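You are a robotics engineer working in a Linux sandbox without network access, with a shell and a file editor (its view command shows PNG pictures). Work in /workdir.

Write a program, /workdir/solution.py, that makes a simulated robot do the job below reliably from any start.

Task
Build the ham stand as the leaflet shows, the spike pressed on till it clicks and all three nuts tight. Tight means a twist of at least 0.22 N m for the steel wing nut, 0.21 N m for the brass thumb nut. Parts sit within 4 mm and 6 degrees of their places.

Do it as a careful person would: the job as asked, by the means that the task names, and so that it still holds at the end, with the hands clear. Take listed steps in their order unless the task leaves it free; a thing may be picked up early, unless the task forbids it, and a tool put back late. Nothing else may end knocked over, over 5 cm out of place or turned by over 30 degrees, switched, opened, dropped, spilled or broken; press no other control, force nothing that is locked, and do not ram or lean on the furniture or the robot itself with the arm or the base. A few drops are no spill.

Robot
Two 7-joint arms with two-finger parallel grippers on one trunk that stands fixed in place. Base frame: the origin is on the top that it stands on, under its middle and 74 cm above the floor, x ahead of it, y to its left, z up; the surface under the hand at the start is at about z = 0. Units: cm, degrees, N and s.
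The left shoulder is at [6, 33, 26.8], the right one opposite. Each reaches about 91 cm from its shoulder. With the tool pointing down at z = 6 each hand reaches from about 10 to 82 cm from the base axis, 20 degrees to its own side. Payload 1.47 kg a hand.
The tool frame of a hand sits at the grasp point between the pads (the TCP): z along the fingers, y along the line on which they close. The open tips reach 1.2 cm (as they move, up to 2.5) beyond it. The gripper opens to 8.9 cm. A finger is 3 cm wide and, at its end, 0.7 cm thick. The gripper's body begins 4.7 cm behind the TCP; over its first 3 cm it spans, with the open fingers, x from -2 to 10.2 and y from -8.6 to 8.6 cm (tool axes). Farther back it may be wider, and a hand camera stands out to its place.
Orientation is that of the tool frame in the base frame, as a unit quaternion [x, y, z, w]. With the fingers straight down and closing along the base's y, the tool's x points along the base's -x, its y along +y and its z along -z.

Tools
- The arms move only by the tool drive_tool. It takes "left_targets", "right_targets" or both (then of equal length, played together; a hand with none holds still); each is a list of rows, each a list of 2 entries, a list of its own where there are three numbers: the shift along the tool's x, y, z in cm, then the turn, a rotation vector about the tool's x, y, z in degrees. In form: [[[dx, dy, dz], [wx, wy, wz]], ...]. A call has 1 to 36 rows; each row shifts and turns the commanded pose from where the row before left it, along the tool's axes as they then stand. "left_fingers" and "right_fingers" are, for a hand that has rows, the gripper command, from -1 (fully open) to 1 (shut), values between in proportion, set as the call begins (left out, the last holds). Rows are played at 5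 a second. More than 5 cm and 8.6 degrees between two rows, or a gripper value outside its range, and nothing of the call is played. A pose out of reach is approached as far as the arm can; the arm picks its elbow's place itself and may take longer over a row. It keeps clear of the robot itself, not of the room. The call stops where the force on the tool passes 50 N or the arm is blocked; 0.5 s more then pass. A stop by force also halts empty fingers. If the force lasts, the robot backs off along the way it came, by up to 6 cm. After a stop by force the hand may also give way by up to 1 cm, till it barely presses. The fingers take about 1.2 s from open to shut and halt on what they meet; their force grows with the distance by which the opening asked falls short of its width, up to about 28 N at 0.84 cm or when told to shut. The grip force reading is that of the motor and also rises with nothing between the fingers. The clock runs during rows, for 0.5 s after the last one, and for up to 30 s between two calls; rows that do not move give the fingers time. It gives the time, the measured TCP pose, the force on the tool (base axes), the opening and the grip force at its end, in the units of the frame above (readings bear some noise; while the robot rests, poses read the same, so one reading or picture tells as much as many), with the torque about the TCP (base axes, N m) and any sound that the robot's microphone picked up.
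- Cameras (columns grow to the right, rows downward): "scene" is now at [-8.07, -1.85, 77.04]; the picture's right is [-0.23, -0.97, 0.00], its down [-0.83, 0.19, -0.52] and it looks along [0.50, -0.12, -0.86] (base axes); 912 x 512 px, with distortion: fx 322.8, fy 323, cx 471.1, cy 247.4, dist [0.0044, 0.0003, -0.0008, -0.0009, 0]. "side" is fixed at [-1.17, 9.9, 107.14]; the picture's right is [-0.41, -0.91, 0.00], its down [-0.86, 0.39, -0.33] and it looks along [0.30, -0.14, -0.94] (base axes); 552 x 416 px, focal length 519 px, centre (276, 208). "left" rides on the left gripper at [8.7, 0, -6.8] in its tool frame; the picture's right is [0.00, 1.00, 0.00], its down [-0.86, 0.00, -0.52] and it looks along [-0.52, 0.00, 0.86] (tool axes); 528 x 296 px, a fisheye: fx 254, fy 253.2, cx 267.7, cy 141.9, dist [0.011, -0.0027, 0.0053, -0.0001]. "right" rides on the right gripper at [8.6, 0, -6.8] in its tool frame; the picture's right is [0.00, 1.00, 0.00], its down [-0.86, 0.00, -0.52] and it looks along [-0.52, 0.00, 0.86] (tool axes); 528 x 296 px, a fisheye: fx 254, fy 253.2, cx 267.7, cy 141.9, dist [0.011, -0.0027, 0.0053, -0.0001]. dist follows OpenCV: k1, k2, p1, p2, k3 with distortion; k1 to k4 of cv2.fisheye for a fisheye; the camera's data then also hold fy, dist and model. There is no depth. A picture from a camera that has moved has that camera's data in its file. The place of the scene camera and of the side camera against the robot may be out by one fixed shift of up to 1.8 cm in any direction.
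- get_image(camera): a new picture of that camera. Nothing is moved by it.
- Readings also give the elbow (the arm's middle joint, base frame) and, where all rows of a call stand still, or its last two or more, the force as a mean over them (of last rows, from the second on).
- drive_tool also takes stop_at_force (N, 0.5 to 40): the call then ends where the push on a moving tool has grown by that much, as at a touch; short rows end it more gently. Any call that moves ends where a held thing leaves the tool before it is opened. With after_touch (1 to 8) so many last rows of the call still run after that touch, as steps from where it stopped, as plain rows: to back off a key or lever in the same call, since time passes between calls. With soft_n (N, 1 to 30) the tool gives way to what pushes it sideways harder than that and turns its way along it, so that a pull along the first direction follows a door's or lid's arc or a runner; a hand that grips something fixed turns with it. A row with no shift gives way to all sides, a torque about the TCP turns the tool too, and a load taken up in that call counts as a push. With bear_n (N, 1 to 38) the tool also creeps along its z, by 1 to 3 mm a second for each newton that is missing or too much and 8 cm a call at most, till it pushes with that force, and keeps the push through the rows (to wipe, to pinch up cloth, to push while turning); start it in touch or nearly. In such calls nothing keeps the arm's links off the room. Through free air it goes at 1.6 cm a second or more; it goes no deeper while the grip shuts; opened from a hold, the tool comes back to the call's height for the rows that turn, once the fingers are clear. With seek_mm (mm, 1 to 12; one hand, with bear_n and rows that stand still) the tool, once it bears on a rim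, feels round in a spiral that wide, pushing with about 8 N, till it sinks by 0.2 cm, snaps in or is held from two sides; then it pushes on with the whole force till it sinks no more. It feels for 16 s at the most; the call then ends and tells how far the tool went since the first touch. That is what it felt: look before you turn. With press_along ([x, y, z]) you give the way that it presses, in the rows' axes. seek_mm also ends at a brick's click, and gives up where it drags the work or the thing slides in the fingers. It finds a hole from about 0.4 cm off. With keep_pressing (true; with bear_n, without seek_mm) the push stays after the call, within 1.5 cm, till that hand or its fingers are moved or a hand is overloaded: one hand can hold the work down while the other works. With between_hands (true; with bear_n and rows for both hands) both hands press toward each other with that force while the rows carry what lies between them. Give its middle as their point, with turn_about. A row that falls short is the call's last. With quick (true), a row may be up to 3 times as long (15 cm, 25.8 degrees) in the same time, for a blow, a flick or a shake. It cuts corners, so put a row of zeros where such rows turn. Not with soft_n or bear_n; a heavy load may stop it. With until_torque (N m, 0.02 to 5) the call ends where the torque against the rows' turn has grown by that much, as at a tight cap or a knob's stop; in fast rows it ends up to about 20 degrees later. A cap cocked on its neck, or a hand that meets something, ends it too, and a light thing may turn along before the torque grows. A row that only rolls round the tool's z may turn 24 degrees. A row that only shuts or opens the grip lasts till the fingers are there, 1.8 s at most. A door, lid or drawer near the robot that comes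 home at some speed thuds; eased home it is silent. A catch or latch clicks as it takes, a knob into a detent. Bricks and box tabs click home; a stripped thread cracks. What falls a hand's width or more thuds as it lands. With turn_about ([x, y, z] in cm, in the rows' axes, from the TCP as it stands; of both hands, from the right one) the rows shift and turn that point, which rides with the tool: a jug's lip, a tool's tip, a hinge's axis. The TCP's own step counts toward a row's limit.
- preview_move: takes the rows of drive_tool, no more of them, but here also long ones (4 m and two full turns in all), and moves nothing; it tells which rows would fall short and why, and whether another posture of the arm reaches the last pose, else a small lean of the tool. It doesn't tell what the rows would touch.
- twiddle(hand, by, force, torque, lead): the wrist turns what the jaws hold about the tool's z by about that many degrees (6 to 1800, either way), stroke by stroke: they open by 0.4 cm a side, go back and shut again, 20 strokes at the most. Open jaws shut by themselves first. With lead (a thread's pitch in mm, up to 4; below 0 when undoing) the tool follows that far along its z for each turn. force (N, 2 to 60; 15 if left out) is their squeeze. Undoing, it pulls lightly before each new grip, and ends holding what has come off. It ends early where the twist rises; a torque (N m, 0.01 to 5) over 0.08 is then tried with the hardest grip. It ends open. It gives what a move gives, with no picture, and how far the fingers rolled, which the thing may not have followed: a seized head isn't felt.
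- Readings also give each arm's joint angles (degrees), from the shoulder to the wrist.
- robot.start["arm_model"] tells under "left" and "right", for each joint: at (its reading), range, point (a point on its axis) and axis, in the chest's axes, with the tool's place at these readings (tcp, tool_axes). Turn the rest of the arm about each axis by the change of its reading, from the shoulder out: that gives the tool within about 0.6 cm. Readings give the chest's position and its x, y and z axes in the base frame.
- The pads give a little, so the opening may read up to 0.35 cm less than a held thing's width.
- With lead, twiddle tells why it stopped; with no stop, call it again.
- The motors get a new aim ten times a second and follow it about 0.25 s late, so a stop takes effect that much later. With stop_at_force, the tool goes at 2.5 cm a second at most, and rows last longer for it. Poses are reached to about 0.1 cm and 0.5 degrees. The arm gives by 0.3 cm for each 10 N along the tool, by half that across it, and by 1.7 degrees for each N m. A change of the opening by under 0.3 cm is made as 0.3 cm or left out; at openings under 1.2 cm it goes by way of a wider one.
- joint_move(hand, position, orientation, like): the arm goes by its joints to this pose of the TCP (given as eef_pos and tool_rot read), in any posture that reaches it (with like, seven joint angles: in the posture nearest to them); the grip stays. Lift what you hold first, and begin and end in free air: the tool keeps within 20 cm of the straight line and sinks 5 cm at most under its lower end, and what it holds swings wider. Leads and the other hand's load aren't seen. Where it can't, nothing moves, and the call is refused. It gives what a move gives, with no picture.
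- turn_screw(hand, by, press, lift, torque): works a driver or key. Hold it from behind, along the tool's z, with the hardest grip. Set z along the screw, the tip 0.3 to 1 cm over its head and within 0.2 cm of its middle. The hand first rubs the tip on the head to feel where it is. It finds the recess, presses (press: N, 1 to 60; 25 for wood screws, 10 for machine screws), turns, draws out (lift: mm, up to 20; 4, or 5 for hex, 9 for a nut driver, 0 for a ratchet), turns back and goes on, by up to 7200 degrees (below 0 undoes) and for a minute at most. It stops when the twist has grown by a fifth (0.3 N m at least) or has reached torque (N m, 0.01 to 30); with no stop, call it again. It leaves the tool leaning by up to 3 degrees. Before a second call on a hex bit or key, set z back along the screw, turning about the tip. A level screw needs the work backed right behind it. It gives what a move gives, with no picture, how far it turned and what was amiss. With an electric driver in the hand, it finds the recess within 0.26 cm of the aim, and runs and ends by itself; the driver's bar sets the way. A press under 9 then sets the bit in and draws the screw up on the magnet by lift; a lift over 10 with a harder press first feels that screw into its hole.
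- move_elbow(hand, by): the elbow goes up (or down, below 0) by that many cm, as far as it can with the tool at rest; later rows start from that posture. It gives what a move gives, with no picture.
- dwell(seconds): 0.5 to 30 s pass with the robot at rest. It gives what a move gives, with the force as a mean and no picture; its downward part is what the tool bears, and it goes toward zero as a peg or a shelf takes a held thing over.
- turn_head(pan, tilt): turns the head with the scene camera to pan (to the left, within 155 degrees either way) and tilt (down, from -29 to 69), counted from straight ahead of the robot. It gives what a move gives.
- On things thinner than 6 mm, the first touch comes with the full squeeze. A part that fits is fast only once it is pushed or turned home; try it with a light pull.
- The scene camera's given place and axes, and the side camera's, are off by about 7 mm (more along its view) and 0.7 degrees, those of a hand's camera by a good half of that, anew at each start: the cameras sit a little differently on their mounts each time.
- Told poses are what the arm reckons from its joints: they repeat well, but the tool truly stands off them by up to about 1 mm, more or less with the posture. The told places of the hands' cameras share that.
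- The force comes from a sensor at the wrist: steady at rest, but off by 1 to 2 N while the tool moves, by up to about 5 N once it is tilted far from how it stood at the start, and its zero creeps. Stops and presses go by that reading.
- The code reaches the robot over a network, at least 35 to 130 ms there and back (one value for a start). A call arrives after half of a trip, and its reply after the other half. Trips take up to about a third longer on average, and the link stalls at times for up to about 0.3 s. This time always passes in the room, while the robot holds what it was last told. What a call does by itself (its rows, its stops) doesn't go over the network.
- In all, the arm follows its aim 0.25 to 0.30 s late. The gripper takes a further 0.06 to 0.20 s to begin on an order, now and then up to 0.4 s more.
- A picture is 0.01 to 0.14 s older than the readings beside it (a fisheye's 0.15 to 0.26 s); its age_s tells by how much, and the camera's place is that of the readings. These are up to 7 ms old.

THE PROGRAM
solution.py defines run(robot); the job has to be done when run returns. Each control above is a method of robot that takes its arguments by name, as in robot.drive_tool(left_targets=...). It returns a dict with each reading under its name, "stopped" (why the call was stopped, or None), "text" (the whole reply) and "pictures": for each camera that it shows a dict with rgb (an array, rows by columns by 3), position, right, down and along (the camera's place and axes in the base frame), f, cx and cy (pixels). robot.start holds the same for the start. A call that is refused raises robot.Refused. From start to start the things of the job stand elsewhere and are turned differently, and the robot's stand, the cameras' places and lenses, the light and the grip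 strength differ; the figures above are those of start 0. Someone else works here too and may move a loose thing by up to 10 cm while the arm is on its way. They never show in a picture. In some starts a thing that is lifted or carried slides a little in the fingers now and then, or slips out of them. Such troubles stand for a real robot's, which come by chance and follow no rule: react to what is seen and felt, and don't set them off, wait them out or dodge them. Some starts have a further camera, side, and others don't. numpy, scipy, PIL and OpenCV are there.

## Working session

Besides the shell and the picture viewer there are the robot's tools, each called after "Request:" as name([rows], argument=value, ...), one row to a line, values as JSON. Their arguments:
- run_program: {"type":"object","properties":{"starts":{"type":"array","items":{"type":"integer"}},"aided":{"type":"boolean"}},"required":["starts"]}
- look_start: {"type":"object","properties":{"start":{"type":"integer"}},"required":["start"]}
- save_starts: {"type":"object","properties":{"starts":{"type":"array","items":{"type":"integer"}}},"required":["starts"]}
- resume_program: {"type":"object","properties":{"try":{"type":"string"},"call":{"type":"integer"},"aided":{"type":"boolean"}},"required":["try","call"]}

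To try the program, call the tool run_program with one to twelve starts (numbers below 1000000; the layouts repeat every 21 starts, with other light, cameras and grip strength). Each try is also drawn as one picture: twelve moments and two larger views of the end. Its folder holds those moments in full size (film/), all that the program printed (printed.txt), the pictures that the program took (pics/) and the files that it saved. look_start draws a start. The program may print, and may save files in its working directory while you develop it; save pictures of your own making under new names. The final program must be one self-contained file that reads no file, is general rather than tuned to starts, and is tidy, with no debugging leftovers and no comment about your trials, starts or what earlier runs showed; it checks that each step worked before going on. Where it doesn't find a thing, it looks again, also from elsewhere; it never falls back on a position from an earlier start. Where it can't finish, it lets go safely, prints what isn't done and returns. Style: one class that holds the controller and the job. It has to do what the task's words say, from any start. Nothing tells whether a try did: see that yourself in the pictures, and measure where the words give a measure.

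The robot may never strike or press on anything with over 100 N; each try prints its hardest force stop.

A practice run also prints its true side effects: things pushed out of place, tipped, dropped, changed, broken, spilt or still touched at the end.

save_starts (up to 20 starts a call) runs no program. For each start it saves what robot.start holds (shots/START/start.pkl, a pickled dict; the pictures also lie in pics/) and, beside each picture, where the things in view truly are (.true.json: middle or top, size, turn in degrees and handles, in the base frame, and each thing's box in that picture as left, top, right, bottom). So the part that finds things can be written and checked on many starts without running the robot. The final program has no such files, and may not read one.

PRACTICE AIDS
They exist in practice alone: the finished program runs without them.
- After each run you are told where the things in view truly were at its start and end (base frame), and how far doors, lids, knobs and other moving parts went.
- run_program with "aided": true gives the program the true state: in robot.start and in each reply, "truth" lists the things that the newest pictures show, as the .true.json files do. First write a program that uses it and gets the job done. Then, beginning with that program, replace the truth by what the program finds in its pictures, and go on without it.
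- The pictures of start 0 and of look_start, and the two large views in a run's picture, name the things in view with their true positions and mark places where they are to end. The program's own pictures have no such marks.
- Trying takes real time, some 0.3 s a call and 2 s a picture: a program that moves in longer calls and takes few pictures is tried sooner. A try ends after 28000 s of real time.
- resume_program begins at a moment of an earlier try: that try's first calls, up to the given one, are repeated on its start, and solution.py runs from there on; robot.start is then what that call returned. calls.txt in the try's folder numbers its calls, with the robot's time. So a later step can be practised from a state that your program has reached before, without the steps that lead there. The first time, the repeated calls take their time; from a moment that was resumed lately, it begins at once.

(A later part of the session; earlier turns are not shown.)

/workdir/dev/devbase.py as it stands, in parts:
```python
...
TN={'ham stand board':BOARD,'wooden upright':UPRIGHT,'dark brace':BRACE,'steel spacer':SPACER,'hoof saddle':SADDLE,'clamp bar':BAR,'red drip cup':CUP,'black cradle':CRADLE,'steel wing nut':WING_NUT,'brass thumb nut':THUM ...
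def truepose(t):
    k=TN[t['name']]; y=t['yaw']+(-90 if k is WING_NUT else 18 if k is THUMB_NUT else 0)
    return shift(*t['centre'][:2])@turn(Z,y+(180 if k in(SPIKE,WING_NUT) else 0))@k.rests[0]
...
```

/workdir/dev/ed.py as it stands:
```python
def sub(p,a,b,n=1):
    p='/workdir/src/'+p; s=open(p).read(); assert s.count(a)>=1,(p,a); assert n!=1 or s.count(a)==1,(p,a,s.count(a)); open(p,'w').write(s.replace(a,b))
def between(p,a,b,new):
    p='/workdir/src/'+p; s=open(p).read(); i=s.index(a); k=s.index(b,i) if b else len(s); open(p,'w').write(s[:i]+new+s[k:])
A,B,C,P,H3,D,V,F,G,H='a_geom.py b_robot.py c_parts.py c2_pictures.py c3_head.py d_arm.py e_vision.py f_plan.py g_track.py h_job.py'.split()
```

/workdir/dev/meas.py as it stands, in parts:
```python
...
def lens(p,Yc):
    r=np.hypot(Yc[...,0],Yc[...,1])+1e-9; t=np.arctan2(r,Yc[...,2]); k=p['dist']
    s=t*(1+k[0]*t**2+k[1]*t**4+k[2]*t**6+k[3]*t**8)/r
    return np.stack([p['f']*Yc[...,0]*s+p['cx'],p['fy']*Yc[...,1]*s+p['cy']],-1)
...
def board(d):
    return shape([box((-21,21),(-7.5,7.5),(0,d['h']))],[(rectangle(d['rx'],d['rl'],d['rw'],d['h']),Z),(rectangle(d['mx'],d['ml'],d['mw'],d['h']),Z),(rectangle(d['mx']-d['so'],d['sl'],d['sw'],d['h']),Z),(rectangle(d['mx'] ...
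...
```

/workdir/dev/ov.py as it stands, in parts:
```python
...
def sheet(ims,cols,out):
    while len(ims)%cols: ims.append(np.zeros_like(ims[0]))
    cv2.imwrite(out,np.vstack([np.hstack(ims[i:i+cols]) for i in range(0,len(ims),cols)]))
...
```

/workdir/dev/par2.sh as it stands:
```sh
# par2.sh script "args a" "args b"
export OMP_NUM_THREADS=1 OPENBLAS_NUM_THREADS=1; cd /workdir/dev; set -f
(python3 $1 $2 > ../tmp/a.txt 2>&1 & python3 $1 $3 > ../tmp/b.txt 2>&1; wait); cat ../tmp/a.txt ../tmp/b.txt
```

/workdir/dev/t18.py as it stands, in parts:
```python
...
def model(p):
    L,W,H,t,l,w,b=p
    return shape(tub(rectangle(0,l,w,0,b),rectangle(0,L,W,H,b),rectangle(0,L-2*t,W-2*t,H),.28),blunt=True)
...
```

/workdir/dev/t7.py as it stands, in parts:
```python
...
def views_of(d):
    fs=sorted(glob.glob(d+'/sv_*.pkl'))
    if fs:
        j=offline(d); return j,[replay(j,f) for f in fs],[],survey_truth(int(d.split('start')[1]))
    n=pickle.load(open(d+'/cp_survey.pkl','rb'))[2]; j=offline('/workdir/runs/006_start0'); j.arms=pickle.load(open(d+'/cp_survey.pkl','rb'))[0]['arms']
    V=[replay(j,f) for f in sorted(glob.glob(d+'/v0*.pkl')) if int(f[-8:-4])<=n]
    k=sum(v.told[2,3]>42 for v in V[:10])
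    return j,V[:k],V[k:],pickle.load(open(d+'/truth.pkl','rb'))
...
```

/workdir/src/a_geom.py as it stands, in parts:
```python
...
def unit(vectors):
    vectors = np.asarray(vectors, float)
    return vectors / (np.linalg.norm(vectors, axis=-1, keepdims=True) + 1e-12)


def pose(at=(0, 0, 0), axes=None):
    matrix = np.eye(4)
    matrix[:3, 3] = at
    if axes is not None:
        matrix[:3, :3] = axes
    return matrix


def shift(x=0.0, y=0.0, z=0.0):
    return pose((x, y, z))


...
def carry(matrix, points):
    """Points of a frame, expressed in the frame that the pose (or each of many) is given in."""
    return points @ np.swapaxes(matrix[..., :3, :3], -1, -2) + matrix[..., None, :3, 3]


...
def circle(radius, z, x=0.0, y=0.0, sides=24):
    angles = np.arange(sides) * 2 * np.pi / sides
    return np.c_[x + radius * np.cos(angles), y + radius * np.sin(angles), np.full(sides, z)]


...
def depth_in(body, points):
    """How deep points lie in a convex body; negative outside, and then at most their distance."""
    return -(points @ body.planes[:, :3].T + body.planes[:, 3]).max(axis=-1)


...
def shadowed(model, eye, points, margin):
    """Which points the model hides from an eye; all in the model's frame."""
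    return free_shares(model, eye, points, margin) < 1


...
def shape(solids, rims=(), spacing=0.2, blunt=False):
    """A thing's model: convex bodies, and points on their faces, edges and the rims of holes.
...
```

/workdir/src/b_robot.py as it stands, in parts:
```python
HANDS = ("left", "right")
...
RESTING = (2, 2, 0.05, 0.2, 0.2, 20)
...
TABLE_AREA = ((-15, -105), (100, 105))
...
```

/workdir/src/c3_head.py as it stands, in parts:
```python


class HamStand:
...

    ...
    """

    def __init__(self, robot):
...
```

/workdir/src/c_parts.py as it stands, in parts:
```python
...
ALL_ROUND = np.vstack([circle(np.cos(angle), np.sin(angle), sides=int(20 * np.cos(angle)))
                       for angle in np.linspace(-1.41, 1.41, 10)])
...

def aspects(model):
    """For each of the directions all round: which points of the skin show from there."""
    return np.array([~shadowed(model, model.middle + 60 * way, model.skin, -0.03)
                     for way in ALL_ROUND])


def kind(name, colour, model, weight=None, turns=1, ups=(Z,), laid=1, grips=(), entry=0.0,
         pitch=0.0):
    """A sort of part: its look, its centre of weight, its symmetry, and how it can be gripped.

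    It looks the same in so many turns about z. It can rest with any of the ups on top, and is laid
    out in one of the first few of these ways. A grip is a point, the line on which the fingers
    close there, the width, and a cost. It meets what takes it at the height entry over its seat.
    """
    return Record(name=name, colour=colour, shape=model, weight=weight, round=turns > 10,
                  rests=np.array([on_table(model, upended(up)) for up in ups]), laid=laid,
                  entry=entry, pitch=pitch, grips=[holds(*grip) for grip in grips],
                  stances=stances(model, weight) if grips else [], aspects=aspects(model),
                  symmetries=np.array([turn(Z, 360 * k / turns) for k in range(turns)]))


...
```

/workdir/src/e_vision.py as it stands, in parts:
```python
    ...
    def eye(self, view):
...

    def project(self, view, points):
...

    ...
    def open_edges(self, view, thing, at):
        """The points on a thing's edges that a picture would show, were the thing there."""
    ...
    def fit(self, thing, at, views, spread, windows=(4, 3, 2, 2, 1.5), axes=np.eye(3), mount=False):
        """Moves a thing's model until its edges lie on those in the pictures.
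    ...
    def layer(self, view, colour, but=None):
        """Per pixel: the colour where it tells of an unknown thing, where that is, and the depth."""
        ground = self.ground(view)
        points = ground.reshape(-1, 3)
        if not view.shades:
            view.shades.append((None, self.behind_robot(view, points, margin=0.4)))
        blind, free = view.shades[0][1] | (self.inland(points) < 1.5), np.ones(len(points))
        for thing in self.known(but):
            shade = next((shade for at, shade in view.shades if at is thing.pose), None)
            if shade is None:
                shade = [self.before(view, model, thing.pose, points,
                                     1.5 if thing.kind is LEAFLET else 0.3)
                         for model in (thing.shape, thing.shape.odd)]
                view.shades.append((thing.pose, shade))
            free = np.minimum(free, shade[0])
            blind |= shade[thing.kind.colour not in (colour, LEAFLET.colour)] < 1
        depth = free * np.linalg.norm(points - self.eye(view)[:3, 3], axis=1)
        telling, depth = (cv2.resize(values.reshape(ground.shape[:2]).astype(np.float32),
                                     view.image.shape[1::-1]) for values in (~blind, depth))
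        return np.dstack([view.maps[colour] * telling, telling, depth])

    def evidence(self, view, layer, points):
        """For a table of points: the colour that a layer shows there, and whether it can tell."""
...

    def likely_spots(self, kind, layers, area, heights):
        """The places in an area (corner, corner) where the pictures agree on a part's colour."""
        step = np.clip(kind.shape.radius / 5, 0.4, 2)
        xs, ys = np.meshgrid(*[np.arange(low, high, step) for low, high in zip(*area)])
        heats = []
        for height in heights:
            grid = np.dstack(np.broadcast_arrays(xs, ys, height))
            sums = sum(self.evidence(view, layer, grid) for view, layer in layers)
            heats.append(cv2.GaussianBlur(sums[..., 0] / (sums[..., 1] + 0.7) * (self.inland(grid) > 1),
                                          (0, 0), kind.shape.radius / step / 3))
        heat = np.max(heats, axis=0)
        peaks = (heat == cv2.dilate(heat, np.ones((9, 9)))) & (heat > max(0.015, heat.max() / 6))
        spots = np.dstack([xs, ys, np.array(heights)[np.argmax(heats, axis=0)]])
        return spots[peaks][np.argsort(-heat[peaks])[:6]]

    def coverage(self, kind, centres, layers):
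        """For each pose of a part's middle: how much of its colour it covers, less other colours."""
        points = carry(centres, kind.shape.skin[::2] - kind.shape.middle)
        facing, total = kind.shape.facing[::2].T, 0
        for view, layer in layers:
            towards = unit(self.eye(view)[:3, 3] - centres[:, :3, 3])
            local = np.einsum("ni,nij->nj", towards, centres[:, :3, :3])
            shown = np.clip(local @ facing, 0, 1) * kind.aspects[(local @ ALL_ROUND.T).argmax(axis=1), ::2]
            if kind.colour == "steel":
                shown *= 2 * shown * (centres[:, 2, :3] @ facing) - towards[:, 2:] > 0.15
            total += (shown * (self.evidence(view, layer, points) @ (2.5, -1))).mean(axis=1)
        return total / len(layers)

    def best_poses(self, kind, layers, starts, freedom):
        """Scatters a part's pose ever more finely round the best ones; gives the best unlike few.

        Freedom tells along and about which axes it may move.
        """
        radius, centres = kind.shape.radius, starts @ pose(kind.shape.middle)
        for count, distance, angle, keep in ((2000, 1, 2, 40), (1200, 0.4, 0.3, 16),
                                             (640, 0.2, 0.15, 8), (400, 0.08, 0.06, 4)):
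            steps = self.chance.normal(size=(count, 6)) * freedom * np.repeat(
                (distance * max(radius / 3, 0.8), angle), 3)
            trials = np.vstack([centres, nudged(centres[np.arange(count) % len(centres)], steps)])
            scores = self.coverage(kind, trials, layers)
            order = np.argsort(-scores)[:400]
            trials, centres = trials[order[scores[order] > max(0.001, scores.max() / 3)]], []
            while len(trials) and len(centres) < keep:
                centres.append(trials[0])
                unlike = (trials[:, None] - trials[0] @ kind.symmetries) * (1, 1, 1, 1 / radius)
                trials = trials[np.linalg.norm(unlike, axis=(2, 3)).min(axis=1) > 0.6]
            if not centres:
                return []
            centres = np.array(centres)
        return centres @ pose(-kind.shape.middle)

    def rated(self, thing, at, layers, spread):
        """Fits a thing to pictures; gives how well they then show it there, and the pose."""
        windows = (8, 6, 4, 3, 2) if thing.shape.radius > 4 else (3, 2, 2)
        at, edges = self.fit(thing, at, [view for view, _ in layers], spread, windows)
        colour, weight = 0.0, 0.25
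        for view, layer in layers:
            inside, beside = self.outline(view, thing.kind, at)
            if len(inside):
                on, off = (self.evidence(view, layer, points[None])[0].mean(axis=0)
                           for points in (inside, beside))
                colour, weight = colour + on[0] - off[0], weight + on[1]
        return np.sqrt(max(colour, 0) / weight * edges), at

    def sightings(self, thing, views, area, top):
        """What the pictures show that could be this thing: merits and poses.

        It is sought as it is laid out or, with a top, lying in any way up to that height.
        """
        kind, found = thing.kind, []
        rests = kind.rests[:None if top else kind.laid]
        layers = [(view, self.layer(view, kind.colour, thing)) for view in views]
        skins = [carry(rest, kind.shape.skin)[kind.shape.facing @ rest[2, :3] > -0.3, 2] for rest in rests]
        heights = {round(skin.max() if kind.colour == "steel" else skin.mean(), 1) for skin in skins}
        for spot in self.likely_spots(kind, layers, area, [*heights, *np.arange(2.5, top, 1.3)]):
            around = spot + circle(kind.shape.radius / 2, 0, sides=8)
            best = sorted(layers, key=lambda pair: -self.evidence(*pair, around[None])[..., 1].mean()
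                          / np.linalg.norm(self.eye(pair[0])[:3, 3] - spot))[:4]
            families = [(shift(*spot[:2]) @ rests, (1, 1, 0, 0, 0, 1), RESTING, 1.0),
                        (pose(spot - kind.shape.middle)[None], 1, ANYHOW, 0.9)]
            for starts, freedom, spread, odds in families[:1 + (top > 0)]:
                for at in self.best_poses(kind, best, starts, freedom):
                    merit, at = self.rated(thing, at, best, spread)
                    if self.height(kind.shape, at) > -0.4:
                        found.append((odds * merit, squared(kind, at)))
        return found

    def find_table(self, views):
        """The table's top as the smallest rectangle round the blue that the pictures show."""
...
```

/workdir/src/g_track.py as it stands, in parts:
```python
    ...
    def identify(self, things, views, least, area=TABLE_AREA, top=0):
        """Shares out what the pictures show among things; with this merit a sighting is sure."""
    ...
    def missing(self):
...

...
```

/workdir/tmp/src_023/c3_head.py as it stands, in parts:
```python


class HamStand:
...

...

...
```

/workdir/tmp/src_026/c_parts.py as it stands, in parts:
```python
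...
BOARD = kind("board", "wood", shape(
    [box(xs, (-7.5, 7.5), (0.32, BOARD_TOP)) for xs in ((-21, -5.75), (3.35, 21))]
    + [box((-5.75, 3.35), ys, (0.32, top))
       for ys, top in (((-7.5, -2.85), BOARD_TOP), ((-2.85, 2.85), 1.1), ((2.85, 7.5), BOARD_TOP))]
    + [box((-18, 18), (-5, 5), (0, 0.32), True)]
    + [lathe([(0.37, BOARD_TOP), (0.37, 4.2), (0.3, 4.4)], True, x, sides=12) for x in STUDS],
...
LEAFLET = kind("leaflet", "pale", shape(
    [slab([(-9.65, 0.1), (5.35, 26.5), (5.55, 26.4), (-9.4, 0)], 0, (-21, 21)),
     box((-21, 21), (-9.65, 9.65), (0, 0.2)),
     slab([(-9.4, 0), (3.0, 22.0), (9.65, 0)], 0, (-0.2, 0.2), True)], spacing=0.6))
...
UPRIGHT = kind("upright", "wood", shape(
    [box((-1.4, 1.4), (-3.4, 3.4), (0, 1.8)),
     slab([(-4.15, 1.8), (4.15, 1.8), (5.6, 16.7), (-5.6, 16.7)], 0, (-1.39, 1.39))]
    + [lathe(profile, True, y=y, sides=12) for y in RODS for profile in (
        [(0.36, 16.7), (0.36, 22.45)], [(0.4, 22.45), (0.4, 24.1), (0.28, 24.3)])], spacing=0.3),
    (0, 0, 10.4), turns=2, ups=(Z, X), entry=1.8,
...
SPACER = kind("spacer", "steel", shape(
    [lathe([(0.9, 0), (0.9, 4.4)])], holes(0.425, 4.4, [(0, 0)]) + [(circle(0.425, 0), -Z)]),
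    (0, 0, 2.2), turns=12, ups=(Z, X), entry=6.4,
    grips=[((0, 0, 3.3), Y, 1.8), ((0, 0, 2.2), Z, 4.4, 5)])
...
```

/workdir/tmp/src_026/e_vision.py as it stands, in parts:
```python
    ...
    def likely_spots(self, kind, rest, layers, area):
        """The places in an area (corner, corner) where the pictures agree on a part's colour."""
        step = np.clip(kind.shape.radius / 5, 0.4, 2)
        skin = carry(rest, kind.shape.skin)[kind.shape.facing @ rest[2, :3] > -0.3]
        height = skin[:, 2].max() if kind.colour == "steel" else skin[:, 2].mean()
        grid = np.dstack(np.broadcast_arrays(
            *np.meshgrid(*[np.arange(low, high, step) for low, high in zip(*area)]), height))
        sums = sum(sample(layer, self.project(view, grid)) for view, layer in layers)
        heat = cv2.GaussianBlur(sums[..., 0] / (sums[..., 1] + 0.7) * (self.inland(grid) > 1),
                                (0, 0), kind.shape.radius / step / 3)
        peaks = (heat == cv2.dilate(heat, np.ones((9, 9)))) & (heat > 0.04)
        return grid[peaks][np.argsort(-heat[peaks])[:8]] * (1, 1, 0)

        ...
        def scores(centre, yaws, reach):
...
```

```bash
cd /workdir/dev; cat > t22.py <<'E'
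from t7 import *
for d,kind in (('025_start1',SPACER),('025_start8',SPACER),('025_start11',LEAFLET),('025_start1',LEAFLET)):
    j,V,C,tr=views_of('/workdir/runs/'+d); j.find_table(V)
    for k in (BOARD,LEAFLET,UPRIGHT):
        if k is kind: break
        j.identify([t for t in j.missing() if t.kind is k],V,0.45)
    else:
        for h in HANDS:
            for w in ((14,10,7,5,3),(3,2,2,1.5)): j.board.pose,f=j.fit(j.board,j.board.pose,[v for v in V+C if v.hand==h],(.7,.7,.01,.05,.05,2),w,mount=True)
        j.calibrated=set(HANDS)
        for v in V: v.shades=[]
        V=V+C
        for steel in (0,1): j.identify([t for t in j.missing() if t.shape.radius>4 and (t.kind.colour=='steel')==steel],V,0.55)
    th=next(t for t in j.things if t.kind is kind); T=[truepose(u) for u in tr if TN[u['name']] is kind]
    print(d,[t[:3,3].round(1) for t in T])
    print([(round(float(m),2),np.round(min(err(kind,a,t) for t in T),1).tolist()) for m,a in j.sightings(th,V,TABLE_AREA,0) if m>.2])
    layers=[(v,j.layer(v,kind.colour,th)) for v in V]; sp=j.likely_spots(kind,layers,TABLE_AREA,[4.4 if kind is SPACER else 10]); print(sp.round().tolist())
    for t in T:
        spot=carry(t,kind.shape.middle[None])[0]; around = spot + circle(kind.shape.radius / 2, 0, sides=8)
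        best = sorted(layers, key=lambda pair: -j.evidence(*pair, around[None])[..., 1].mean()/ np.linalg.norm(j.eye(pair[0])[:3, 3] - spot))[:4]
        print('  true',j.rated(th,t,best,RESTING)[0], j.coverage(kind,(t@pose(kind.shape.middle))[None],best), [(np.round(err(kind,a,t),1).tolist(),j.coverage(kind,(a@pose(kind.shape.middle))[None],best).round(3)) for a in j.best_poses(kind,best,shift(*spot[:2])@kind.rests[:1],(1,1,0,0,0,1))])
E
python3 t22.py
```

```text
025_start1 [array([ 28.6, -35.7,   0. ]), array([ 29.6, -29.3,   0. ])]
[(0.38, [68.7, 9.2]), (0.33, [70.0, 4.4]), (0.48, [36.7, 6.9]), (0.33, [76.7, 14.7]), (0.22, [94.4, 4.3]), (0.22, [96.4, 1.0]), (0.3, [59.0, 2.1]), (0.31, [60.1, 3.4]), (0.24, [57.8, 2.1])]
[[57.0, 35.0, 4.0], [61.0, -8.0, 4.0], [70.0, 43.0, 4.0], [71.0, 36.0, 4.0], [72.0, 58.0, 4.0], [71.0, 13.0, 4.0]]
  true 0.55067545 [0.01] [([0.1, 9.5], array([0.02]))]
  true 0.6356216 [0.02] [([0.2, 10.7], array([0.03]))]
025_start8 [array([ 0.4, -8.7,  0. ]), array([40.6, -0.3,  0. ])]
[(0.43, [41.5, 5.6]), (0.31, [17.4, 8.0]), (0.4, [43.7, 14.8]), (0.56, [44.4, 6.4]), (0.6, [9.3, 15.0]), (0.79, [0.1, 1.7])]
[[76.0, 20.0, 4.0], [49.0, -16.0, 4.0], [83.0, 13.0, 4.0], [45.0, -8.0, 4.0], [90.0, 18.0, 4.0], [41.0, 0.0, 4.0]]
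  true 0.69412124 [0.04] [([0.1, 4.2], array([0.04]))]
  true 0.75964206 [0.05] [([0.1, 13.0], array([0.06]))]
025_start11 [array([60. , -3.4,  0. ])]
[(0.36, [3.6, 179.9]), (0.27, [2.0, 143.4]), (0.27, [5.4, 15.7])]
[[59.0, -3.0, 10.0]]
  true 0.6821844 [0.17] [([1.3, 3.4], array([0.19])), ([5.3, 172.3], array([0.15])), ([6.1, 27.0], array([0.14])), ([8.2, 19.4], array([0.14]))]
025_start1 [array([59.8, 14.2,  0. ])]
[(0.42, [0.3, 179.8]), (0.31, [6.0, 4.8]), (0.27, [6.6, 26.8]), (0.28, [8.7, 16.1]), (0.53, [0.5, 1.8]), (0.69, [1.3, 179.1]), (0.27, [3.6, 63.2]), (0.2, [7.6, 36.9])]
[[59.0, 13.0, 10.0], [25.0, 11.0, 10.0]]
  true 0.80690306 [0.16] [([1.4, 2.9], array([0.17])), ([3.0, 172.2], array([0.16])), ([6.1, 20.4], array([0.15])), ([6.1, 165.8], array([0.12]))]
```

```bash
cd /workdir/dev; python3 - <<'E'
from ed import *
sub(V,"windows = (8, 6, 4, 3, 2) if thing.shape.radius > 4 else (3, 2, 2)","windows = [window for window in (20, 15, 11, 8, 6, 4) if window < thing.shape.radius] + [3, 2, 2]")
sub(V,"[np.argsort(-heat[peaks])[:6]]","[np.argsort(-heat[peaks])[:8]]")
E
export ONLY=board,leaflet,upright; bash par2.sh t7.py "025_start[0-5] 02[0-4]* 026*" "025_start[6-9] 025_start1[01] 01*"; ls ../runs/*/sv_*.pkl | cut -d/ -f3 | uniq | tr '\n' ' '
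```

```text
025_start0 5s boa.87 (0.2,0) lea.90 (0.1,1) upr.84 (0.5,0)
025_start1 3s boa.86 (0.1,1) lea.73 (0.4,1) upr.88 (0.2,1)
025_start2 5s boa.91 (0.2,0) lea.91 (0.4,0) upr.91 (0.3,0)
025_start3 4s boa.83 (0.4,1) lea.70 (0.3,0) upr.84 (0.2,0)
025_start4 4s boa.84 (0.1,1) lea.81 (0.1,1) upr.84 (0.1,0)
025_start5 3s boa.85 (0.2,1) lea.76 (0.2,1) upr.82 (0.2,0)
Traceback (most recent call last):
  File "/workdir/dev/t7.py", line 36, in <module>
    for d in sorted(glob.glob(f'/workdir/runs/{a}')): run(d,only and only.split(','))
                                                      ~~~^^^^^^^^^^^^^^^^^^^^^^^^^^^^
  File "/workdir/dev/t7.py", line 13, in run
    j,V,C,tr=views_of(d); t0=time.time(); merits={}
             ~~~~~~~~^^^
  File "/workdir/dev/t7.py", line 8, in views_of
    n=pickle.load(open(d+'/cp_survey.pkl','rb'))[2]; j=offline('/workdir/runs/006_start0'); j.arms=pickle.load(open(d+'/cp_survey.pkl','rb'))[0]['arms']
                  ~~~~^^^^^^^^^^^^^^^^^^^^^^^^^
FileNotFoundError: [Errno 2] No such file or directory: '/workdir/runs/020_start12/cp_survey.pkl'
025_start6 4s boa.92 (0.4,0) lea.88 (0.5,0) upr.87 (0.5,0)
025_start7 4s boa.82 (0.4,0) lea.78 (0.4,0) upr.77 (0.3,0)
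025_start8 4s boa.86 (0.0,0) lea.73 (0.2,1) upr.88 (0.1,0)
025_start9 3s boa.89 (0.2,0) lea.71 (0.5,1) upr.86 (0.2,0)
025_start10 4s boa.90 (0.1,0) lea.87 (0.2,1) upr.87 (0.2,1)
025_start11 3s boa.79 (0.1,0) lea.50 (0.8,1) upr.79 (0.3,1)
Traceback (most recent call last):
  File "/workdir/dev/t7.py", line 36, in <module>
    for d in sorted(glob.glob(f'/workdir/runs/{a}')): run(d,only and only.split(','))
                                                      ~~~^^^^^^^^^^^^^^^^^^^^^^^^^^^^
  File "/workdir/dev/t7.py", line 13, in run
    j,V,C,tr=views_of(d); t0=time.time(); merits={}
             ~~~~~~~~^^^
  File "/workdir/dev/t7.py", line 8, in views_of
    n=pickle.load(open(d+'/cp_survey.pkl','rb'))[2]; j=offline('/workdir/runs/006_start0'); j.arms=pickle.load(open(d+'/cp_survey.pkl','rb'))[0]['arms']
                  ~~~~^^^^^^^^^^^^^^^^^^^^^^^^^
FileNotFoundError: [Errno 2] No such file or directory: '/workdir/runs/010_start7/cp_survey.pkl'
006_start0 006_start8 007_start1 007_start10 007_start11 007_start2 007_start3 007_start4 007_start5 007_start6 007_start7 007_start9 008_start12 008_start13 008_start14 008_start15 008_start16 008_start17 008_start18 008_start19 008_start20 
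```

```bash
cd /workdir/dev; unset ONLY; bash par2.sh t7.py "025_start1 025_start8 025_start1[01] 025_start7 026* 006* 007_start[1-5]" "007_start[6-9] 007_start1[01] 008*" | sed 's/ dri\.[78].//; s/ sad\.[78].//; s/ cla\.[89].//; s/ cra\.[78].//; s/ upr\.[789].//'
```

```text
025_start1 16s boa.86 lea.73 cra.68 spi.78 bra.78 bra.84 bra.83 spa.64 spa.53? win.73 win.69 !!0.1,19
025_start8 16s boa.86 lea.73 spi.77 bra.75 bra.77 bra.77 spa.73 spa.68 win.75 win.74
025_start10 16s boa.90 lea.87 spi.77 bra.80 bra.87 bra.77 spa.64 !!12.4,1 spa.63 win.81 win.71
025_start11 17s boa.79 lea.50 !!0.8,1 spi.75 bra.81 bra.84 bra.78 spa.78 spa.77 win.78 win.76
025_start7 15s boa.82 lea.78 spi.76 bra.80 bra.77 bra.70 spa.73 spa.55? win.81 win.80
026_start12 15s boa.91 lea.79 spi.87 bra.77 bra.82 bra.82 spa.76 spa.62 win.80 win.79
026_start2 15s boa.91 lea.90 spi.75 bra.79 bra.80 bra.78 spa.72 spa.70 win.77 win.73
006_start0 21s boa.88 !!3.0,6 lea.90 NONE cradle spi.53? !!39.8,0 bra.54? dri.33? !!0.9,1 bra.57 !!2.8,5 bra.46? !!2.8,6 sad.49 spa.63 !!4.5,10 spa.40? !!22.2,3 cla.68 win.64 !!1.7,7 win.58 !!1.7,23
006_start8 16s boa.86 !!5.3,1 lea.74 spi.61 bra.75 bra.48? bra.34? !!1.4,176 sad.69 spa.42? !!26.2,11 spa.38? !!30.7,4 cla.66 win.63 win.59 !!0.3,20
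007_start1 13s boa.86 lea.78 spi.84 bra.77 bra.79 bra.76 spa.71 spa.54? win.82 win.77 !!0.1,19
007_start2 13s boa.91 lea.90 spi.70 bra.77 bra.78 bra.78 spa.76 spa.73 win.81 win.79 !!0.1,19
007_start3 12s boa.83 lea.70 cra.67 spi.79 bra.67 bra.76 bra.74 spa.67 spa.66 win.74 win.74
007_start4 12s boa.83 lea.81 cra.68 spi.64 bra.77 bra.70 bra.68 spa.73 spa.61 win.80 win.80
007_start5 12s boa.86 lea.76 spi.73 bra.78 bra.73 bra.72 spa.77 spa.72 win.78 win.73
007_start6 12s boa.92 lea.88 spi.72 bra.78 bra.75 bra.74 !!1.0,180 spa.80 spa.66 win.82 !!0.2,19 win.81 !!0.2,19
007_start7 14s boa.83 lea.78 spi.75 bra.78 bra.75 bra.72 spa.64 spa.62 win.84 win.84
007_start9 14s boa.90 lea.68 spi.64 bra.79 bra.82 bra.70 spa.75 spa.69 cla.79 win.81 win.75
007_start10 14s boa.89 lea.80 !!1.3,1 spi.78 bra.81 bra.84 bra.83 spa.65 spa.63 win.81 win.79
007_start11 13s boa.79 lea.29 spi.78 bra.77 bra.75 bra.68 spa.66 spa.58 cla.78 win.79 win.75 !!0.2,20
008_start12 15s boa.91 !!1.3,3 lea.78 cra.48? spi.58 !!35.6,165 bra.55 bra.76 !!0.9,3 bra.73 sad.41? !!1.0,9 spa.67 !!1.1,2 spa.46? cla.67 win.52? !!1.6,2 win.50?
008_start13 15s boa.78 lea.79 spi.74 bra.81 bra.77 bra.75 spa.81 spa.69 win.81 win.73 !!0.1,19
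008_start14 13s boa.91 lea.77 spi.75 bra.78 bra.80 bra.71 spa.79 spa.79 win.85 win.79
008_start15 13s boa.78 lea.67 spi.73 bra.80 bra.72 bra.66 spa.75 spa.63 win.80 win.72
008_start16 12s boa.86 lea.72 spi.75 bra.81 bra.75 bra.75 spa.78 spa.77 win.77 win.76
008_start17 14s boa.86 lea.63 !!4.2,0 spi.76 bra.78 bra.77 bra.77 spa.76 spa.73 win.82 win.79
008_start18 14s boa.90 lea.85 spi.70 bra.74 bra.83 bra.70 spa.73 spa.71 win.85 win.75
008_start19 12s boa.87 lea.73 spi.74 bra.67 bra.76 bra.76 spa.77 spa.57 win.77 win.72
008_start20 16s boa.89 lea.87 cra.46? !!1.9,5 spi.59 !!64.0,178 bra.53? !!3.5,5 dri.67 !!3.8,5 bra.42? NONE brace sad.50? !!3.7,5 spa.44? !!71.3,1 spa.40? !!67.0,7 cla.64 !!4.7,6 win.80 win.70 !!0.2,19
```

```bash
cd /workdir/dev; cat > t22.py <<'E'
from t7 import *
for a in sys.argv[1:]:
    d,kind=a.split(':'); kind=eval(kind)
    j,V,C,tr=views_of('/workdir/runs/'+d); j.find_table(V)
    for k in (BOARD,LEAFLET,UPRIGHT):
        if k is kind: break
        j.identify([t for t in j.missing() if t.kind is k],V,0.45)
    else:
        for h in HANDS:
            for w in ((14,10,7,5,3),(3,2,2,1.5)): j.board.pose,f=j.fit(j.board,j.board.pose,[v for v in V+C if v.hand==h],(.7,.7,.01,.05,.05,2),w,mount=True)
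        j.calibrated=set(HANDS)
        for v in V: v.shades=[]
        V=V+C
        for steel in (0,1): j.identify([t for t in j.missing() if t.shape.radius>4 and t.kind is not kind and (t.kind.colour=='steel')==steel],V,0.55)
    th=next(t for t in j.things if t.kind is kind); T=[truepose(u) for u in tr if TN[u['name']] is kind]
    print(d,[t[:3,3].round(1) for t in T])
    S=sorted(j.sightings(th,V,TABLE_AREA,0),key=lambda s:-s[0])
    print([(round(float(m),2),np.round(min(err(kind,a,t) for t in T),1).tolist()) for m,a in S if m>.2])
    print('  nearest to best:',[(u['name'],np.round(np.array(u['centre'])-S[0][1][:3,3],1).tolist()) for u in tr if np.linalg.norm(np.array(u['centre'])-S[0][1][:3,3])<6])
    layers=[(v,j.layer(v,kind.colour,th)) for v in V]
    for t in T:
        spot=carry(t,kind.shape.middle[None])[0]; around = spot + circle(kind.shape.radius / 2, 0, sides=8)
        best = sorted(layers, key=lambda pair: -j.evidence(*pair, around[None])[..., 1].mean()/ np.linalg.norm(j.eye(pair[0])[:3, 3] - spot))[:4]
        print('  true',j.rated(th,t,best,RESTING)[0], j.coverage(kind,(t@pose(kind.shape.middle))[None],best).round(3), [(np.round(err(kind,a,t),1).tolist(),j.coverage(kind,(a@pose(kind.shape.middle))[None],best).round(3)[0].item()) for a in j.best_poses(kind,best,shift(*spot[:2])@kind.rests[:1],(1,1,0,0,0,1))])
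    if kind is LEAFLET:
        ims=[]
        for v,l in best:
            m=(l[...,[0,1,0]]*(255,100,255)).astype(np.uint8).copy()
            for at,col in((T[0],(0,255,0)),(S[0][1],(0,0,255))):
                for u in j.project(v,carry(at,th.shape.points[j.open_edges(v,th,at)])): cv2.circle(m,tuple(u.round().astype(int)),0,col,-1)
            ims+=[np.ascontiguousarray(v.lens['rgb'][...,::-1]),m]
        sheet(ims,2,f'../tmp/o_{d}.png')
E
bash par2.sh t22.py "025_start10:SPACER 007_start6:BRACE" "007_start11:LEAFLET 008_start17:LEAFLET"
```

```text
025_start10 [array([ 16.9, -25.5,   0. ])]
[(0.65, [0.1, 6.0]), (0.65, [12.4, 12.9]), (0.27, [19.4, 10.1]), (0.25, [18.4, 13.8])]
  nearest to best: [('steel spacer', [0.0, -0.0, 2.2])]
  true 0.63622326 [0.03] [([0.1, 3.4], 0.039)]
007_start6 [array([ 29.9, -41.6,   0. ]), array([ 22.3, -53.7,   0. ])]
[(0.82, [0.3, 0.3]), (0.75, [0.5, 179.7]), (0.75, [0.3, 0.2]), (0.65, [1.4, 0.3]), (0.64, [1.4, 0.2]), (0.6, [0.3, 179.2])]
  nearest to best: [('dark brace', [-0.1, -0.3, 4.6])]
  true 0.7466875 [0.03] [([0.5, 173.0], 0.053), ([0.7, 4.6], 0.046), ([3.6, 172.8], 0.032), ([0.7, 19.5], 0.022)]
  true 0.8059568 [0.03] [([1.2, 0.8], 0.04), ([0.6, 178.8], 0.031), ([1.2, 25.1], 0.028), ([1.9, 25.0], 0.026)]
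007_start11 [array([60. , -3.4,  0. ])]
[(0.29, [1.9, 177.2]), (0.25, [4.3, 15.9]), (0.24, [2.3, 163.1])]
  nearest to best: []
  true 0.6943801 [0.17] [([0.9, 3.0], 0.185), ([1.6, 172.4], 0.16), ([7.5, 19.6], 0.133), ([4.8, 163.5], 0.131)]
008_start17 [array([54. , -5.1,  0. ])]
[(0.63, [4.2, 0.2]), (0.34, [4.9, 17.7]), (0.24, [5.7, 43.6])]
  nearest to best: []
  true 0.7338742 [0.15] [([2.3, 0.2], 0.162), ([3.3, 173.9], 0.154), ([5.3, 27.0], 0.136), ([4.1, 148.8], 0.132)]
```

View /workdir/tmp/o_007_start11.png

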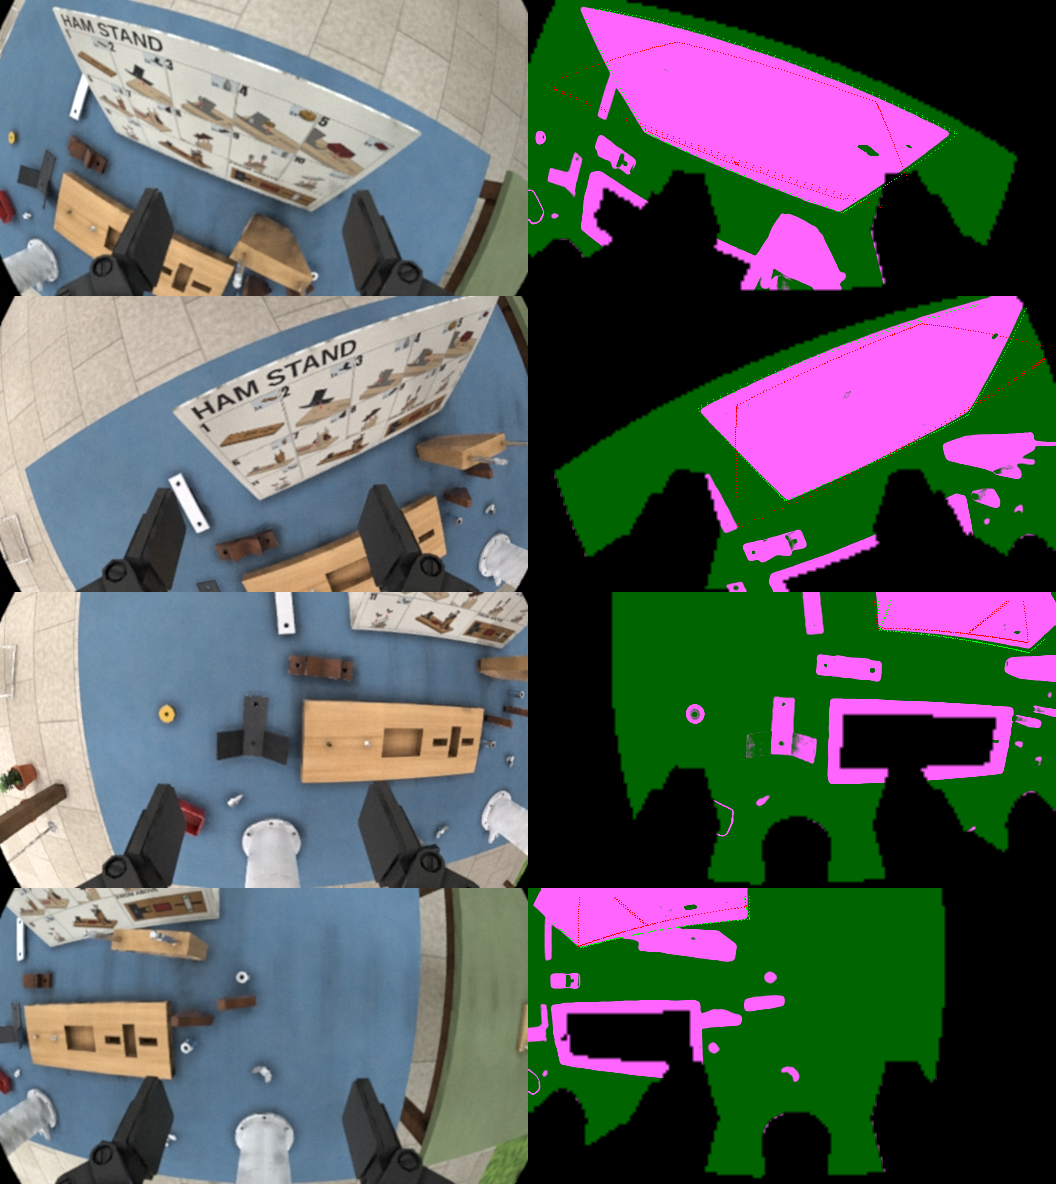

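```bash
cd /workdir/dev; python3 - <<'E'
from ed import *
between(C,'def aspects','def kind','''def aspects(model):
    """Points on a model and just off its edges, and which of them show from each way all round."""
    some = slice(None, None, len(model.points) // 200 + 1)
    margin = max(0.4, model.radius / 14)
    skin, halo = model.skin[::2], model.points[some] + margin * unit(model.normals[some].sum(axis=1))
    halo = halo[np.max([depth_in(body, halo) for body in model.solids], axis=0) < -margin / 2]
    eyes = model.middle + 60 * ALL_ROUND
    return Record(points=np.vstack([skin, halo]) - model.middle, facing=model.facing[::2].T,
                  shown=np.array([~shadowed(model, eye, skin, -0.03) for eye in eyes]),
                  clear=np.array([~shadowed(model, eye, 3 * halo - 2 * eye, margin / 3) for eye in eyes]))


''')
between(V,'    def coverage','    def best_poses','''    def coverage(self, kind, centres, layers):
        """For each pose of a part's middle: how far its colour shows on it and not beside it."""
        aspects, colour, weight = kind.aspects, 0.0, 0.25
        points = carry(centres, aspects.points)
        for view, layer in layers:
            towards = unit(self.eye(view)[:3, 3] - centres[:, :3, 3])
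            local = np.einsum("ni,nij->nj", towards, centres[:, :3, :3])
            way = (local @ ALL_ROUND.T).argmax(axis=1)
            shown = np.clip(local @ aspects.facing, 0, 1) * aspects.shown[way]
            if kind.colour == "steel":
                shown *= 2 * shown * (centres[:, 2, :3] @ aspects.facing) - towards[:, 2:] > 0.15
            on, off = (np.einsum("ni,nij->jn", mask, part) / (mask.sum(axis=1) + 0.3) for mask, part in
                       zip((shown, aspects.clear[way]),
                           np.split(self.evidence(view, layer, points), [shown.shape[1]], axis=1)))
            colour, weight = colour + on[0] - off[0], weight + on[1]
        return colour / weight

''')
sub(V,"max(0.001, scores.max() / 3)","max(0.1, scores.max() / 2)")
between(V,'        colour, weight = 0.0, 0.25\n        for view, layer in layers:\n            inside','    def sightings','''        colour = self.coverage(thing.kind, at[None] @ pose(thing.shape.middle), layers)[0]
        return np.sqrt(max(colour, 0) * edges), at

''')
sub(V,"""            blind |= shade[thing.kind.colour not in (colour, LEAFLET.colour)] < 1
""","""            alike = thing.kind.colour == colour or "pale" in (thing.kind.colour, colour)
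            blind |= (shade[0] < 1) & (alike | (shade[1] == shade[0]))
""")
E
bash par2.sh t22.py "025_start1:SPACER 007_start6:BRACE 025_start0:CRADLE" "007_start11:LEAFLET 008_start17:LEAFLET 025_start11:LEAFLET" | cut -c1-330
```

```text
025_start1 [array([ 28.6, -35.7,   0. ]), array([ 29.6, -29.3,   0. ])]
[(0.63, [0.1, 4.5]), (0.57, [0.1, 14.2]), (0.45, [18.7, 10.0]), (0.33, [13.5, 0.4]), (0.3, [20.4, 7.1]), (0.3, [7.2, 4.2]), (0.27, [8.6, 13.9]), (0.26, [6.1, 10.2]), (0.23, [21.5, 7.6])]
  nearest to best: [('steel spacer', [-0.1, -0.1, 2.2])]
  true 0.545000597005756 [0.39] [([0.1, 3.5], 0.412)]
  true 0.6077486220144673 [0.4] [([0.2, 9.7], 0.475)]
007_start6 [array([ 29.9, -41.6,   0. ]), array([ 22.3, -53.7,   0. ])]
[(0.83, [0.3, 0.3]), (0.73, [0.5, 179.7]), (0.64, [0.3, 0.2]), (0.51, [0.4, 179.2]), (0.51, [0.3, 179.1]), (0.39, [3.5, 174.9])]
  nearest to best: [('dark brace', [-0.1, -0.3, 4.6])]
  true 0.6399693299947317 [0.47] [([0.5, 5.3], 0.595), ([0.5, 173.3], 0.542), ([0.5, 162.0], 0.409), ([0.6, 20.1], 0.377)]
  true 0.8215266077783544 [0.67] [([0.5, 1.6], 0.714), ([0.5, 177.2], 0.672), ([2.0, 23.4], 0.39)]
025_start0 [array([28.5, 15.1,  0. ])]
[(0.79, [0.1, 0.2]), (0.69, [6.2, 180.0]), (0.3, [4.3, 82.9]), (0.28, [1.2, 15.4])]
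  nearest to best: [('black cradle', [0.0, -0.1, 2.3])]
  true 0.7573813458251177 [0.73] [([0.0, 2.1], 0.734), ([6.2, 178.7], 0.696), ([0.7, 22.3], 0.481), ([1.1, 26.9], 0.467)]
007_start11 [array([60. , -3.4,  0. ])]
[(0.74, [0.6, 0.1]), (0.52, [9.5, 179.9]), (0.44, [20.4, 81.6]), (0.38, [6.6, 118.2])]
  nearest to best: []
  true 0.7575976687949942 [0.7] [([33.6, 38.7], 0.733), ([9.0, 6.5], 0.722), ([10.2, 176.9], 0.668), ([7.2, 179.1], 0.649)]
008_start17 [array([54. , -5.1,  0. ])]
[(0.83, [0.3, 0.3]), (0.45, [11.7, 92.4]), (0.43, [12.0, 56.1]), (0.41, [12.0, 87.5])]
  nearest to best: []
  true 0.8546561311068448 [0.88] [([0.7, 0.4], 0.877), ([3.3, 160.9], 0.675), ([11.6, 96.4], 0.673), ([10.9, 96.7], 0.664)]
025_start11 [array([60. , -3.4,  0. ])]
[(0.72, [0.8, 0.8]), (0.56, [7.7, 180.0]), (0.42, [19.4, 84.5]), (0.39, [6.3, 118.2])]
  nearest to best: []
  true 0.749839986140408 [0.7] [([2.2, 0.1], 0.771), ([32.9, 42.4], 0.736), ([9.9, 175.5], 0.671), ([12.1, 12.0], 0.671)]
```

```bash
cd /workdir/dev; python3 - <<'E'
from ed import *
between(V,'    def coverage','    def best_poses','''    def coverage(self, kind, centres, layers):
        """For each pose of a part's middle: how far its colour shows on it and not beside it."""
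        aspects, sums = kind.aspects, np.zeros((2, 2, len(centres)))
        points = carry(centres, aspects.points)
        for view, layer in layers:
            towards = unit(self.eye(view)[:3, 3] - centres[:, :3, 3])
            local = np.einsum("ni,nij->nj", towards, centres[:, :3, :3])
            way = (local @ ALL_ROUND.T).argmax(axis=1)
            shown = np.clip(local @ aspects.facing, 0, 1) * aspects.shown[way]
            if kind.colour == "steel":
                shown *= 2 * shown * (centres[:, 2, :3] @ aspects.facing) - towards[:, 2:] > 0.15
            parts = np.split(self.evidence(view, layer, points), [shown.shape[1]], axis=1)
            for total, mask, part in zip(sums, (shown, aspects.clear[way]), parts):
                total += np.einsum("ni,nij->jn", mask, part) / (mask.sum(axis=1) + 0.3)
        on, beside = sums[:, 0] / (sums[:, 1] + 0.3)
        return on - beside

''')
E
bash par2.sh t7.py "025_start[0-9] 025_start1[01] 026* 006*" "007_start* 008_start1[2-7]" | sed 's/ dri\.[78].//; s/ sad\.[78].//; s/ cla\.[89].//; s/ cra\.[78].//; s/ upr\.[789].//'
```

```text
025_start0 28s boa.89 lea.88 spi.74 bra.81 bra.79 bra.77 spa.76 spa.75 win.74 !!0.1,19 win.74
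025_start1 26s boa.85 lea.75 cra.68 spi.74 bra.80 bra.77 bra.76 spa.62 spa.56 win.71 !!0.3,19 win.68
025_start2 23s boa.90 lea.86 spi.72 bra.81 bra.83 bra.83 spa.65 spa.63 win.78 win.77
025_start3 24s boa.89 lea.82 spi.69 bra.78 bra.78 bra.78 spa.68 spa.66 win.73 win.66
025_start4 25s boa.85 lea.80 spi.75 bra.81 bra.74 bra.74 spa.76 spa.69 win.83 win.80
025_start5 26s boa.87 lea.86 spi.76 bra.83 bra.74 bra.72 spa.80 spa.77 win.82 win.65
025_start6 25s boa.91 lea.89 spi.74 bra.85 bra.78 bra.73 spa.76 spa.62 win.74 win.74
025_start7 25s boa.87 lea.84 spi.72 bra.80 bra.71 bra.71 spa.74 spa.54? win.81 win.79
025_start8 26s boa.89 lea.80 spi.75 bra.77 bra.77 bra.77 spa.72 spa.71 win.75 win.74
025_start9 27s boa.87 lea.79 !!1.1,1 spi.78 bra.80 bra.76 bra.76 spa.73 spa.72 win.84 win.66 !!0.3,21
025_start10 27s boa.89 lea.86 spi.75 bra.80 bra.78 bra.78 spa.65 !!12.4,1 spa.62 win.80 win.69
025_start11 30s boa.85 lea.72 spi.74 bra.82 bra.72 bra.72 spa.74 spa.74 win.76 win.75
026_start12 30s boa.92 lea.87 spi.84 bra.79 bra.77 bra.77 spa.76 spa.61 win.80 win.79
026_start2 27s boa.90 lea.86 spi.74 bra.81 bra.79 bra.79 spa.74 spa.68 win.77 win.72
006_start0 43s boa.89 !!3.0,6 lea.88 NONE cradle spi.54? !!44.0,176 bra.57 dri.41? bra.55 !!2.8,5 bra.54? !!2.8,5 sad.69 spa.62 !!4.5,6 spa.52? !!33.7,10 cla.67 win.55 !!1.7,23 win.41? !!39.3,51
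006_start8 32s boa.89 !!5.3,1 lea.81 spi.59 bra.77 bra.44? bra.43? sad.68 spa.32? !!29.4,6 spa.32? !!30.8,4 cla.63 win.61 win.54? !!0.1,19
007_start1 26s boa.85 lea.75 spi.80 bra.81 bra.75 bra.74 spa.68 spa.54? win.80 win.76
007_start10 25s boa.88 lea.86 spi.75 bra.81 bra.80 bra.80 spa.64 spa.62 win.79 win.78
007_start11 22s boa.85 lea.72 spi.76 bra.80 bra.71 bra.66 spa.62 spa.56 cla.76 win.73 !!0.2,20 win.70 !!0.3,19
007_start2 22s boa.90 lea.86 spi.68 bra.79 bra.72 bra.71 spa.73 spa.73 win.78 !!0.1,19 win.77
007_start3 24s boa.88 lea.82 cra.65 spi.77 bra.70 bra.73 bra.73 spa.64 spa.64 win.64 !!0.2,19 win.61 !!0.1,19
007_start4 22s boa.85 lea.80 cra.67 spi.61 bra.78 bra.68 bra.63 spa.69 spa.61 win.78 win.76 !!0.1,19
007_start5 23s boa.87 lea.86 spi.72 bra.80 bra.73 bra.64 spa.74 spa.68 win.77 win.71
007_start6 22s boa.92 lea.85 spi.70 bra.79 bra.82 bra.72 !!0.5,180 spa.78 spa.63 win.81 win.80 !!0.2,19
007_start7 23s boa.89 lea.84 cra.69 spi.72 bra.77 bra.75 bra.73 spa.63 spa.61 cla.79 win.82 win.81
007_start9 45s boa.88 !!3.0,6 lea.80 cra.45? !!5.3,6 spi.63 !!52.5,21 bra.81 dri.66 bra.55 !!3.7,6 bra.42? !!2.7,7 sad.60 spa.61 !!4.0,4 spa.32? !!45.9,11 cla.39? !!36.5,34 win.33? !!38.3,50 win.33? !!60.1,26
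008_start12 31s boa.91 !!1.4,3 lea.86 cra.47? spi.52? !!35.8,160 bra.60 bra.73 !!0.9,3 bra.73 !!0.9,3 sad.50? spa.62 !!1.2,6 spa.47? cla.65 win.53? !!1.8,2 win.49?
008_start13 26s boa.87 lea.86 spi.71 bra.81 bra.70 bra.70 spa.76 spa.68 win.80 win.71 !!0.1,19
008_start14 26s boa.91 lea.88 spi.73 bra.81 bra.71 bra.71 spa.76 spa.75 win.84 win.73 !!0.1,19
008_start15 23s boa.87 lea.75 spi.71 bra.80 bra.68 bra.65 spa.73 spa.60 win.79 win.72
008_start16 28s boa.86 lea.61 !!3.9,1 spi.57 !!45.7,4 bra.83 bra.74 bra.74 spa.73 spa.46? !!53.2,8 win.76 win.75
008_start17 29s boa.89 lea.81 spi.71 bra.78 bra.74 bra.72 spa.75 spa.72 win.80 win.77
```

```bash
cd /workdir/dev; cat > t23.py <<'E'
from t7 import *
for d in sys.argv[1:]:
    j,V,C,tr=views_of('/workdir/runs/'+d); j.find_table(V)
    T=truepose(next(u for u in tr if TN[u['name']] is BOARD))
    j.identify([j.board],V,0.45); print(d,np.round(err(BOARD,j.board.pose,T),1))
    for h in HANDS:
        for w in ((14,10,7,5,3),(3,2,2,1.5)):
            j.board.pose,f=j.fit(j.board,j.board.pose,[v for v in V+C if v.hand==h],(.7,.7,.01,.05,.05,2),w,mount=True); print('  ',h,np.round(err(BOARD,j.board.pose,T),1),f, [len(j.open_edges(v,j.board,j.board.pose)) for v in V if v.hand==h])
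E
bash par2.sh t23.py "006_start0 007_start9" "008_start12";  python3 t22.py 008_start16:LEAFLET
```

```text
006_start0 [0.2 0.4]
   left [0.1 0.6] 0.951752 [247, 518, 800, 0, 0]
   left [0.1 0.6] 0.9607431 [246, 520, 800, 0, 0]
   right [2.6 5.3] 0.7708786 [665, 166, 805, 0, 186]
   right [3.  6.3] 0.7579249 [665, 186, 797, 0, 274]
007_start9 [0.2 0.4]
   left [0.1 0.5] 0.9070968 [263, 500, 788, 0, 0]
   left [0.1 0.5] 0.9256626 [263, 498, 786, 0, 0]
   right [2.6 4.9] 0.7443368 [679, 99, 789, 0, 156]
   right [3.  5.7] 0.752221 [679, 115, 786, 0, 223]
008_start12 [0.3 0.6]
   left [0.1 0.4] 0.9749478 [416, 231, 762, 0, 23]
   left [0.1 0.4] 0.98180544 [415, 229, 760, 0, 23]
   right [2.2 4.4] 0.8439036 [625, 125, 830, 0, 42]
   right [1.4 3. ] 0.906194 [625, 122, 831, 0, 52]
008_start16 [array([59.9, 23.9,  0. ])]
[(0.61, [3.9, 0.7]), (0.42, [7.3, 62.4]), (0.41, [17.5, 94.9]), (0.38, [5.7, 109.7]), (0.34, [1.8, 28.8]), (0.29, [11.0, 88.1])]
  nearest to best: []
  true 0.7510623583823918 [0.73] [([2.8, 1.8], 0.724), ([23.0, 79.8], 0.695), ([16.2, 178.7], 0.673), ([18.6, 109.0], 0.647)]
```

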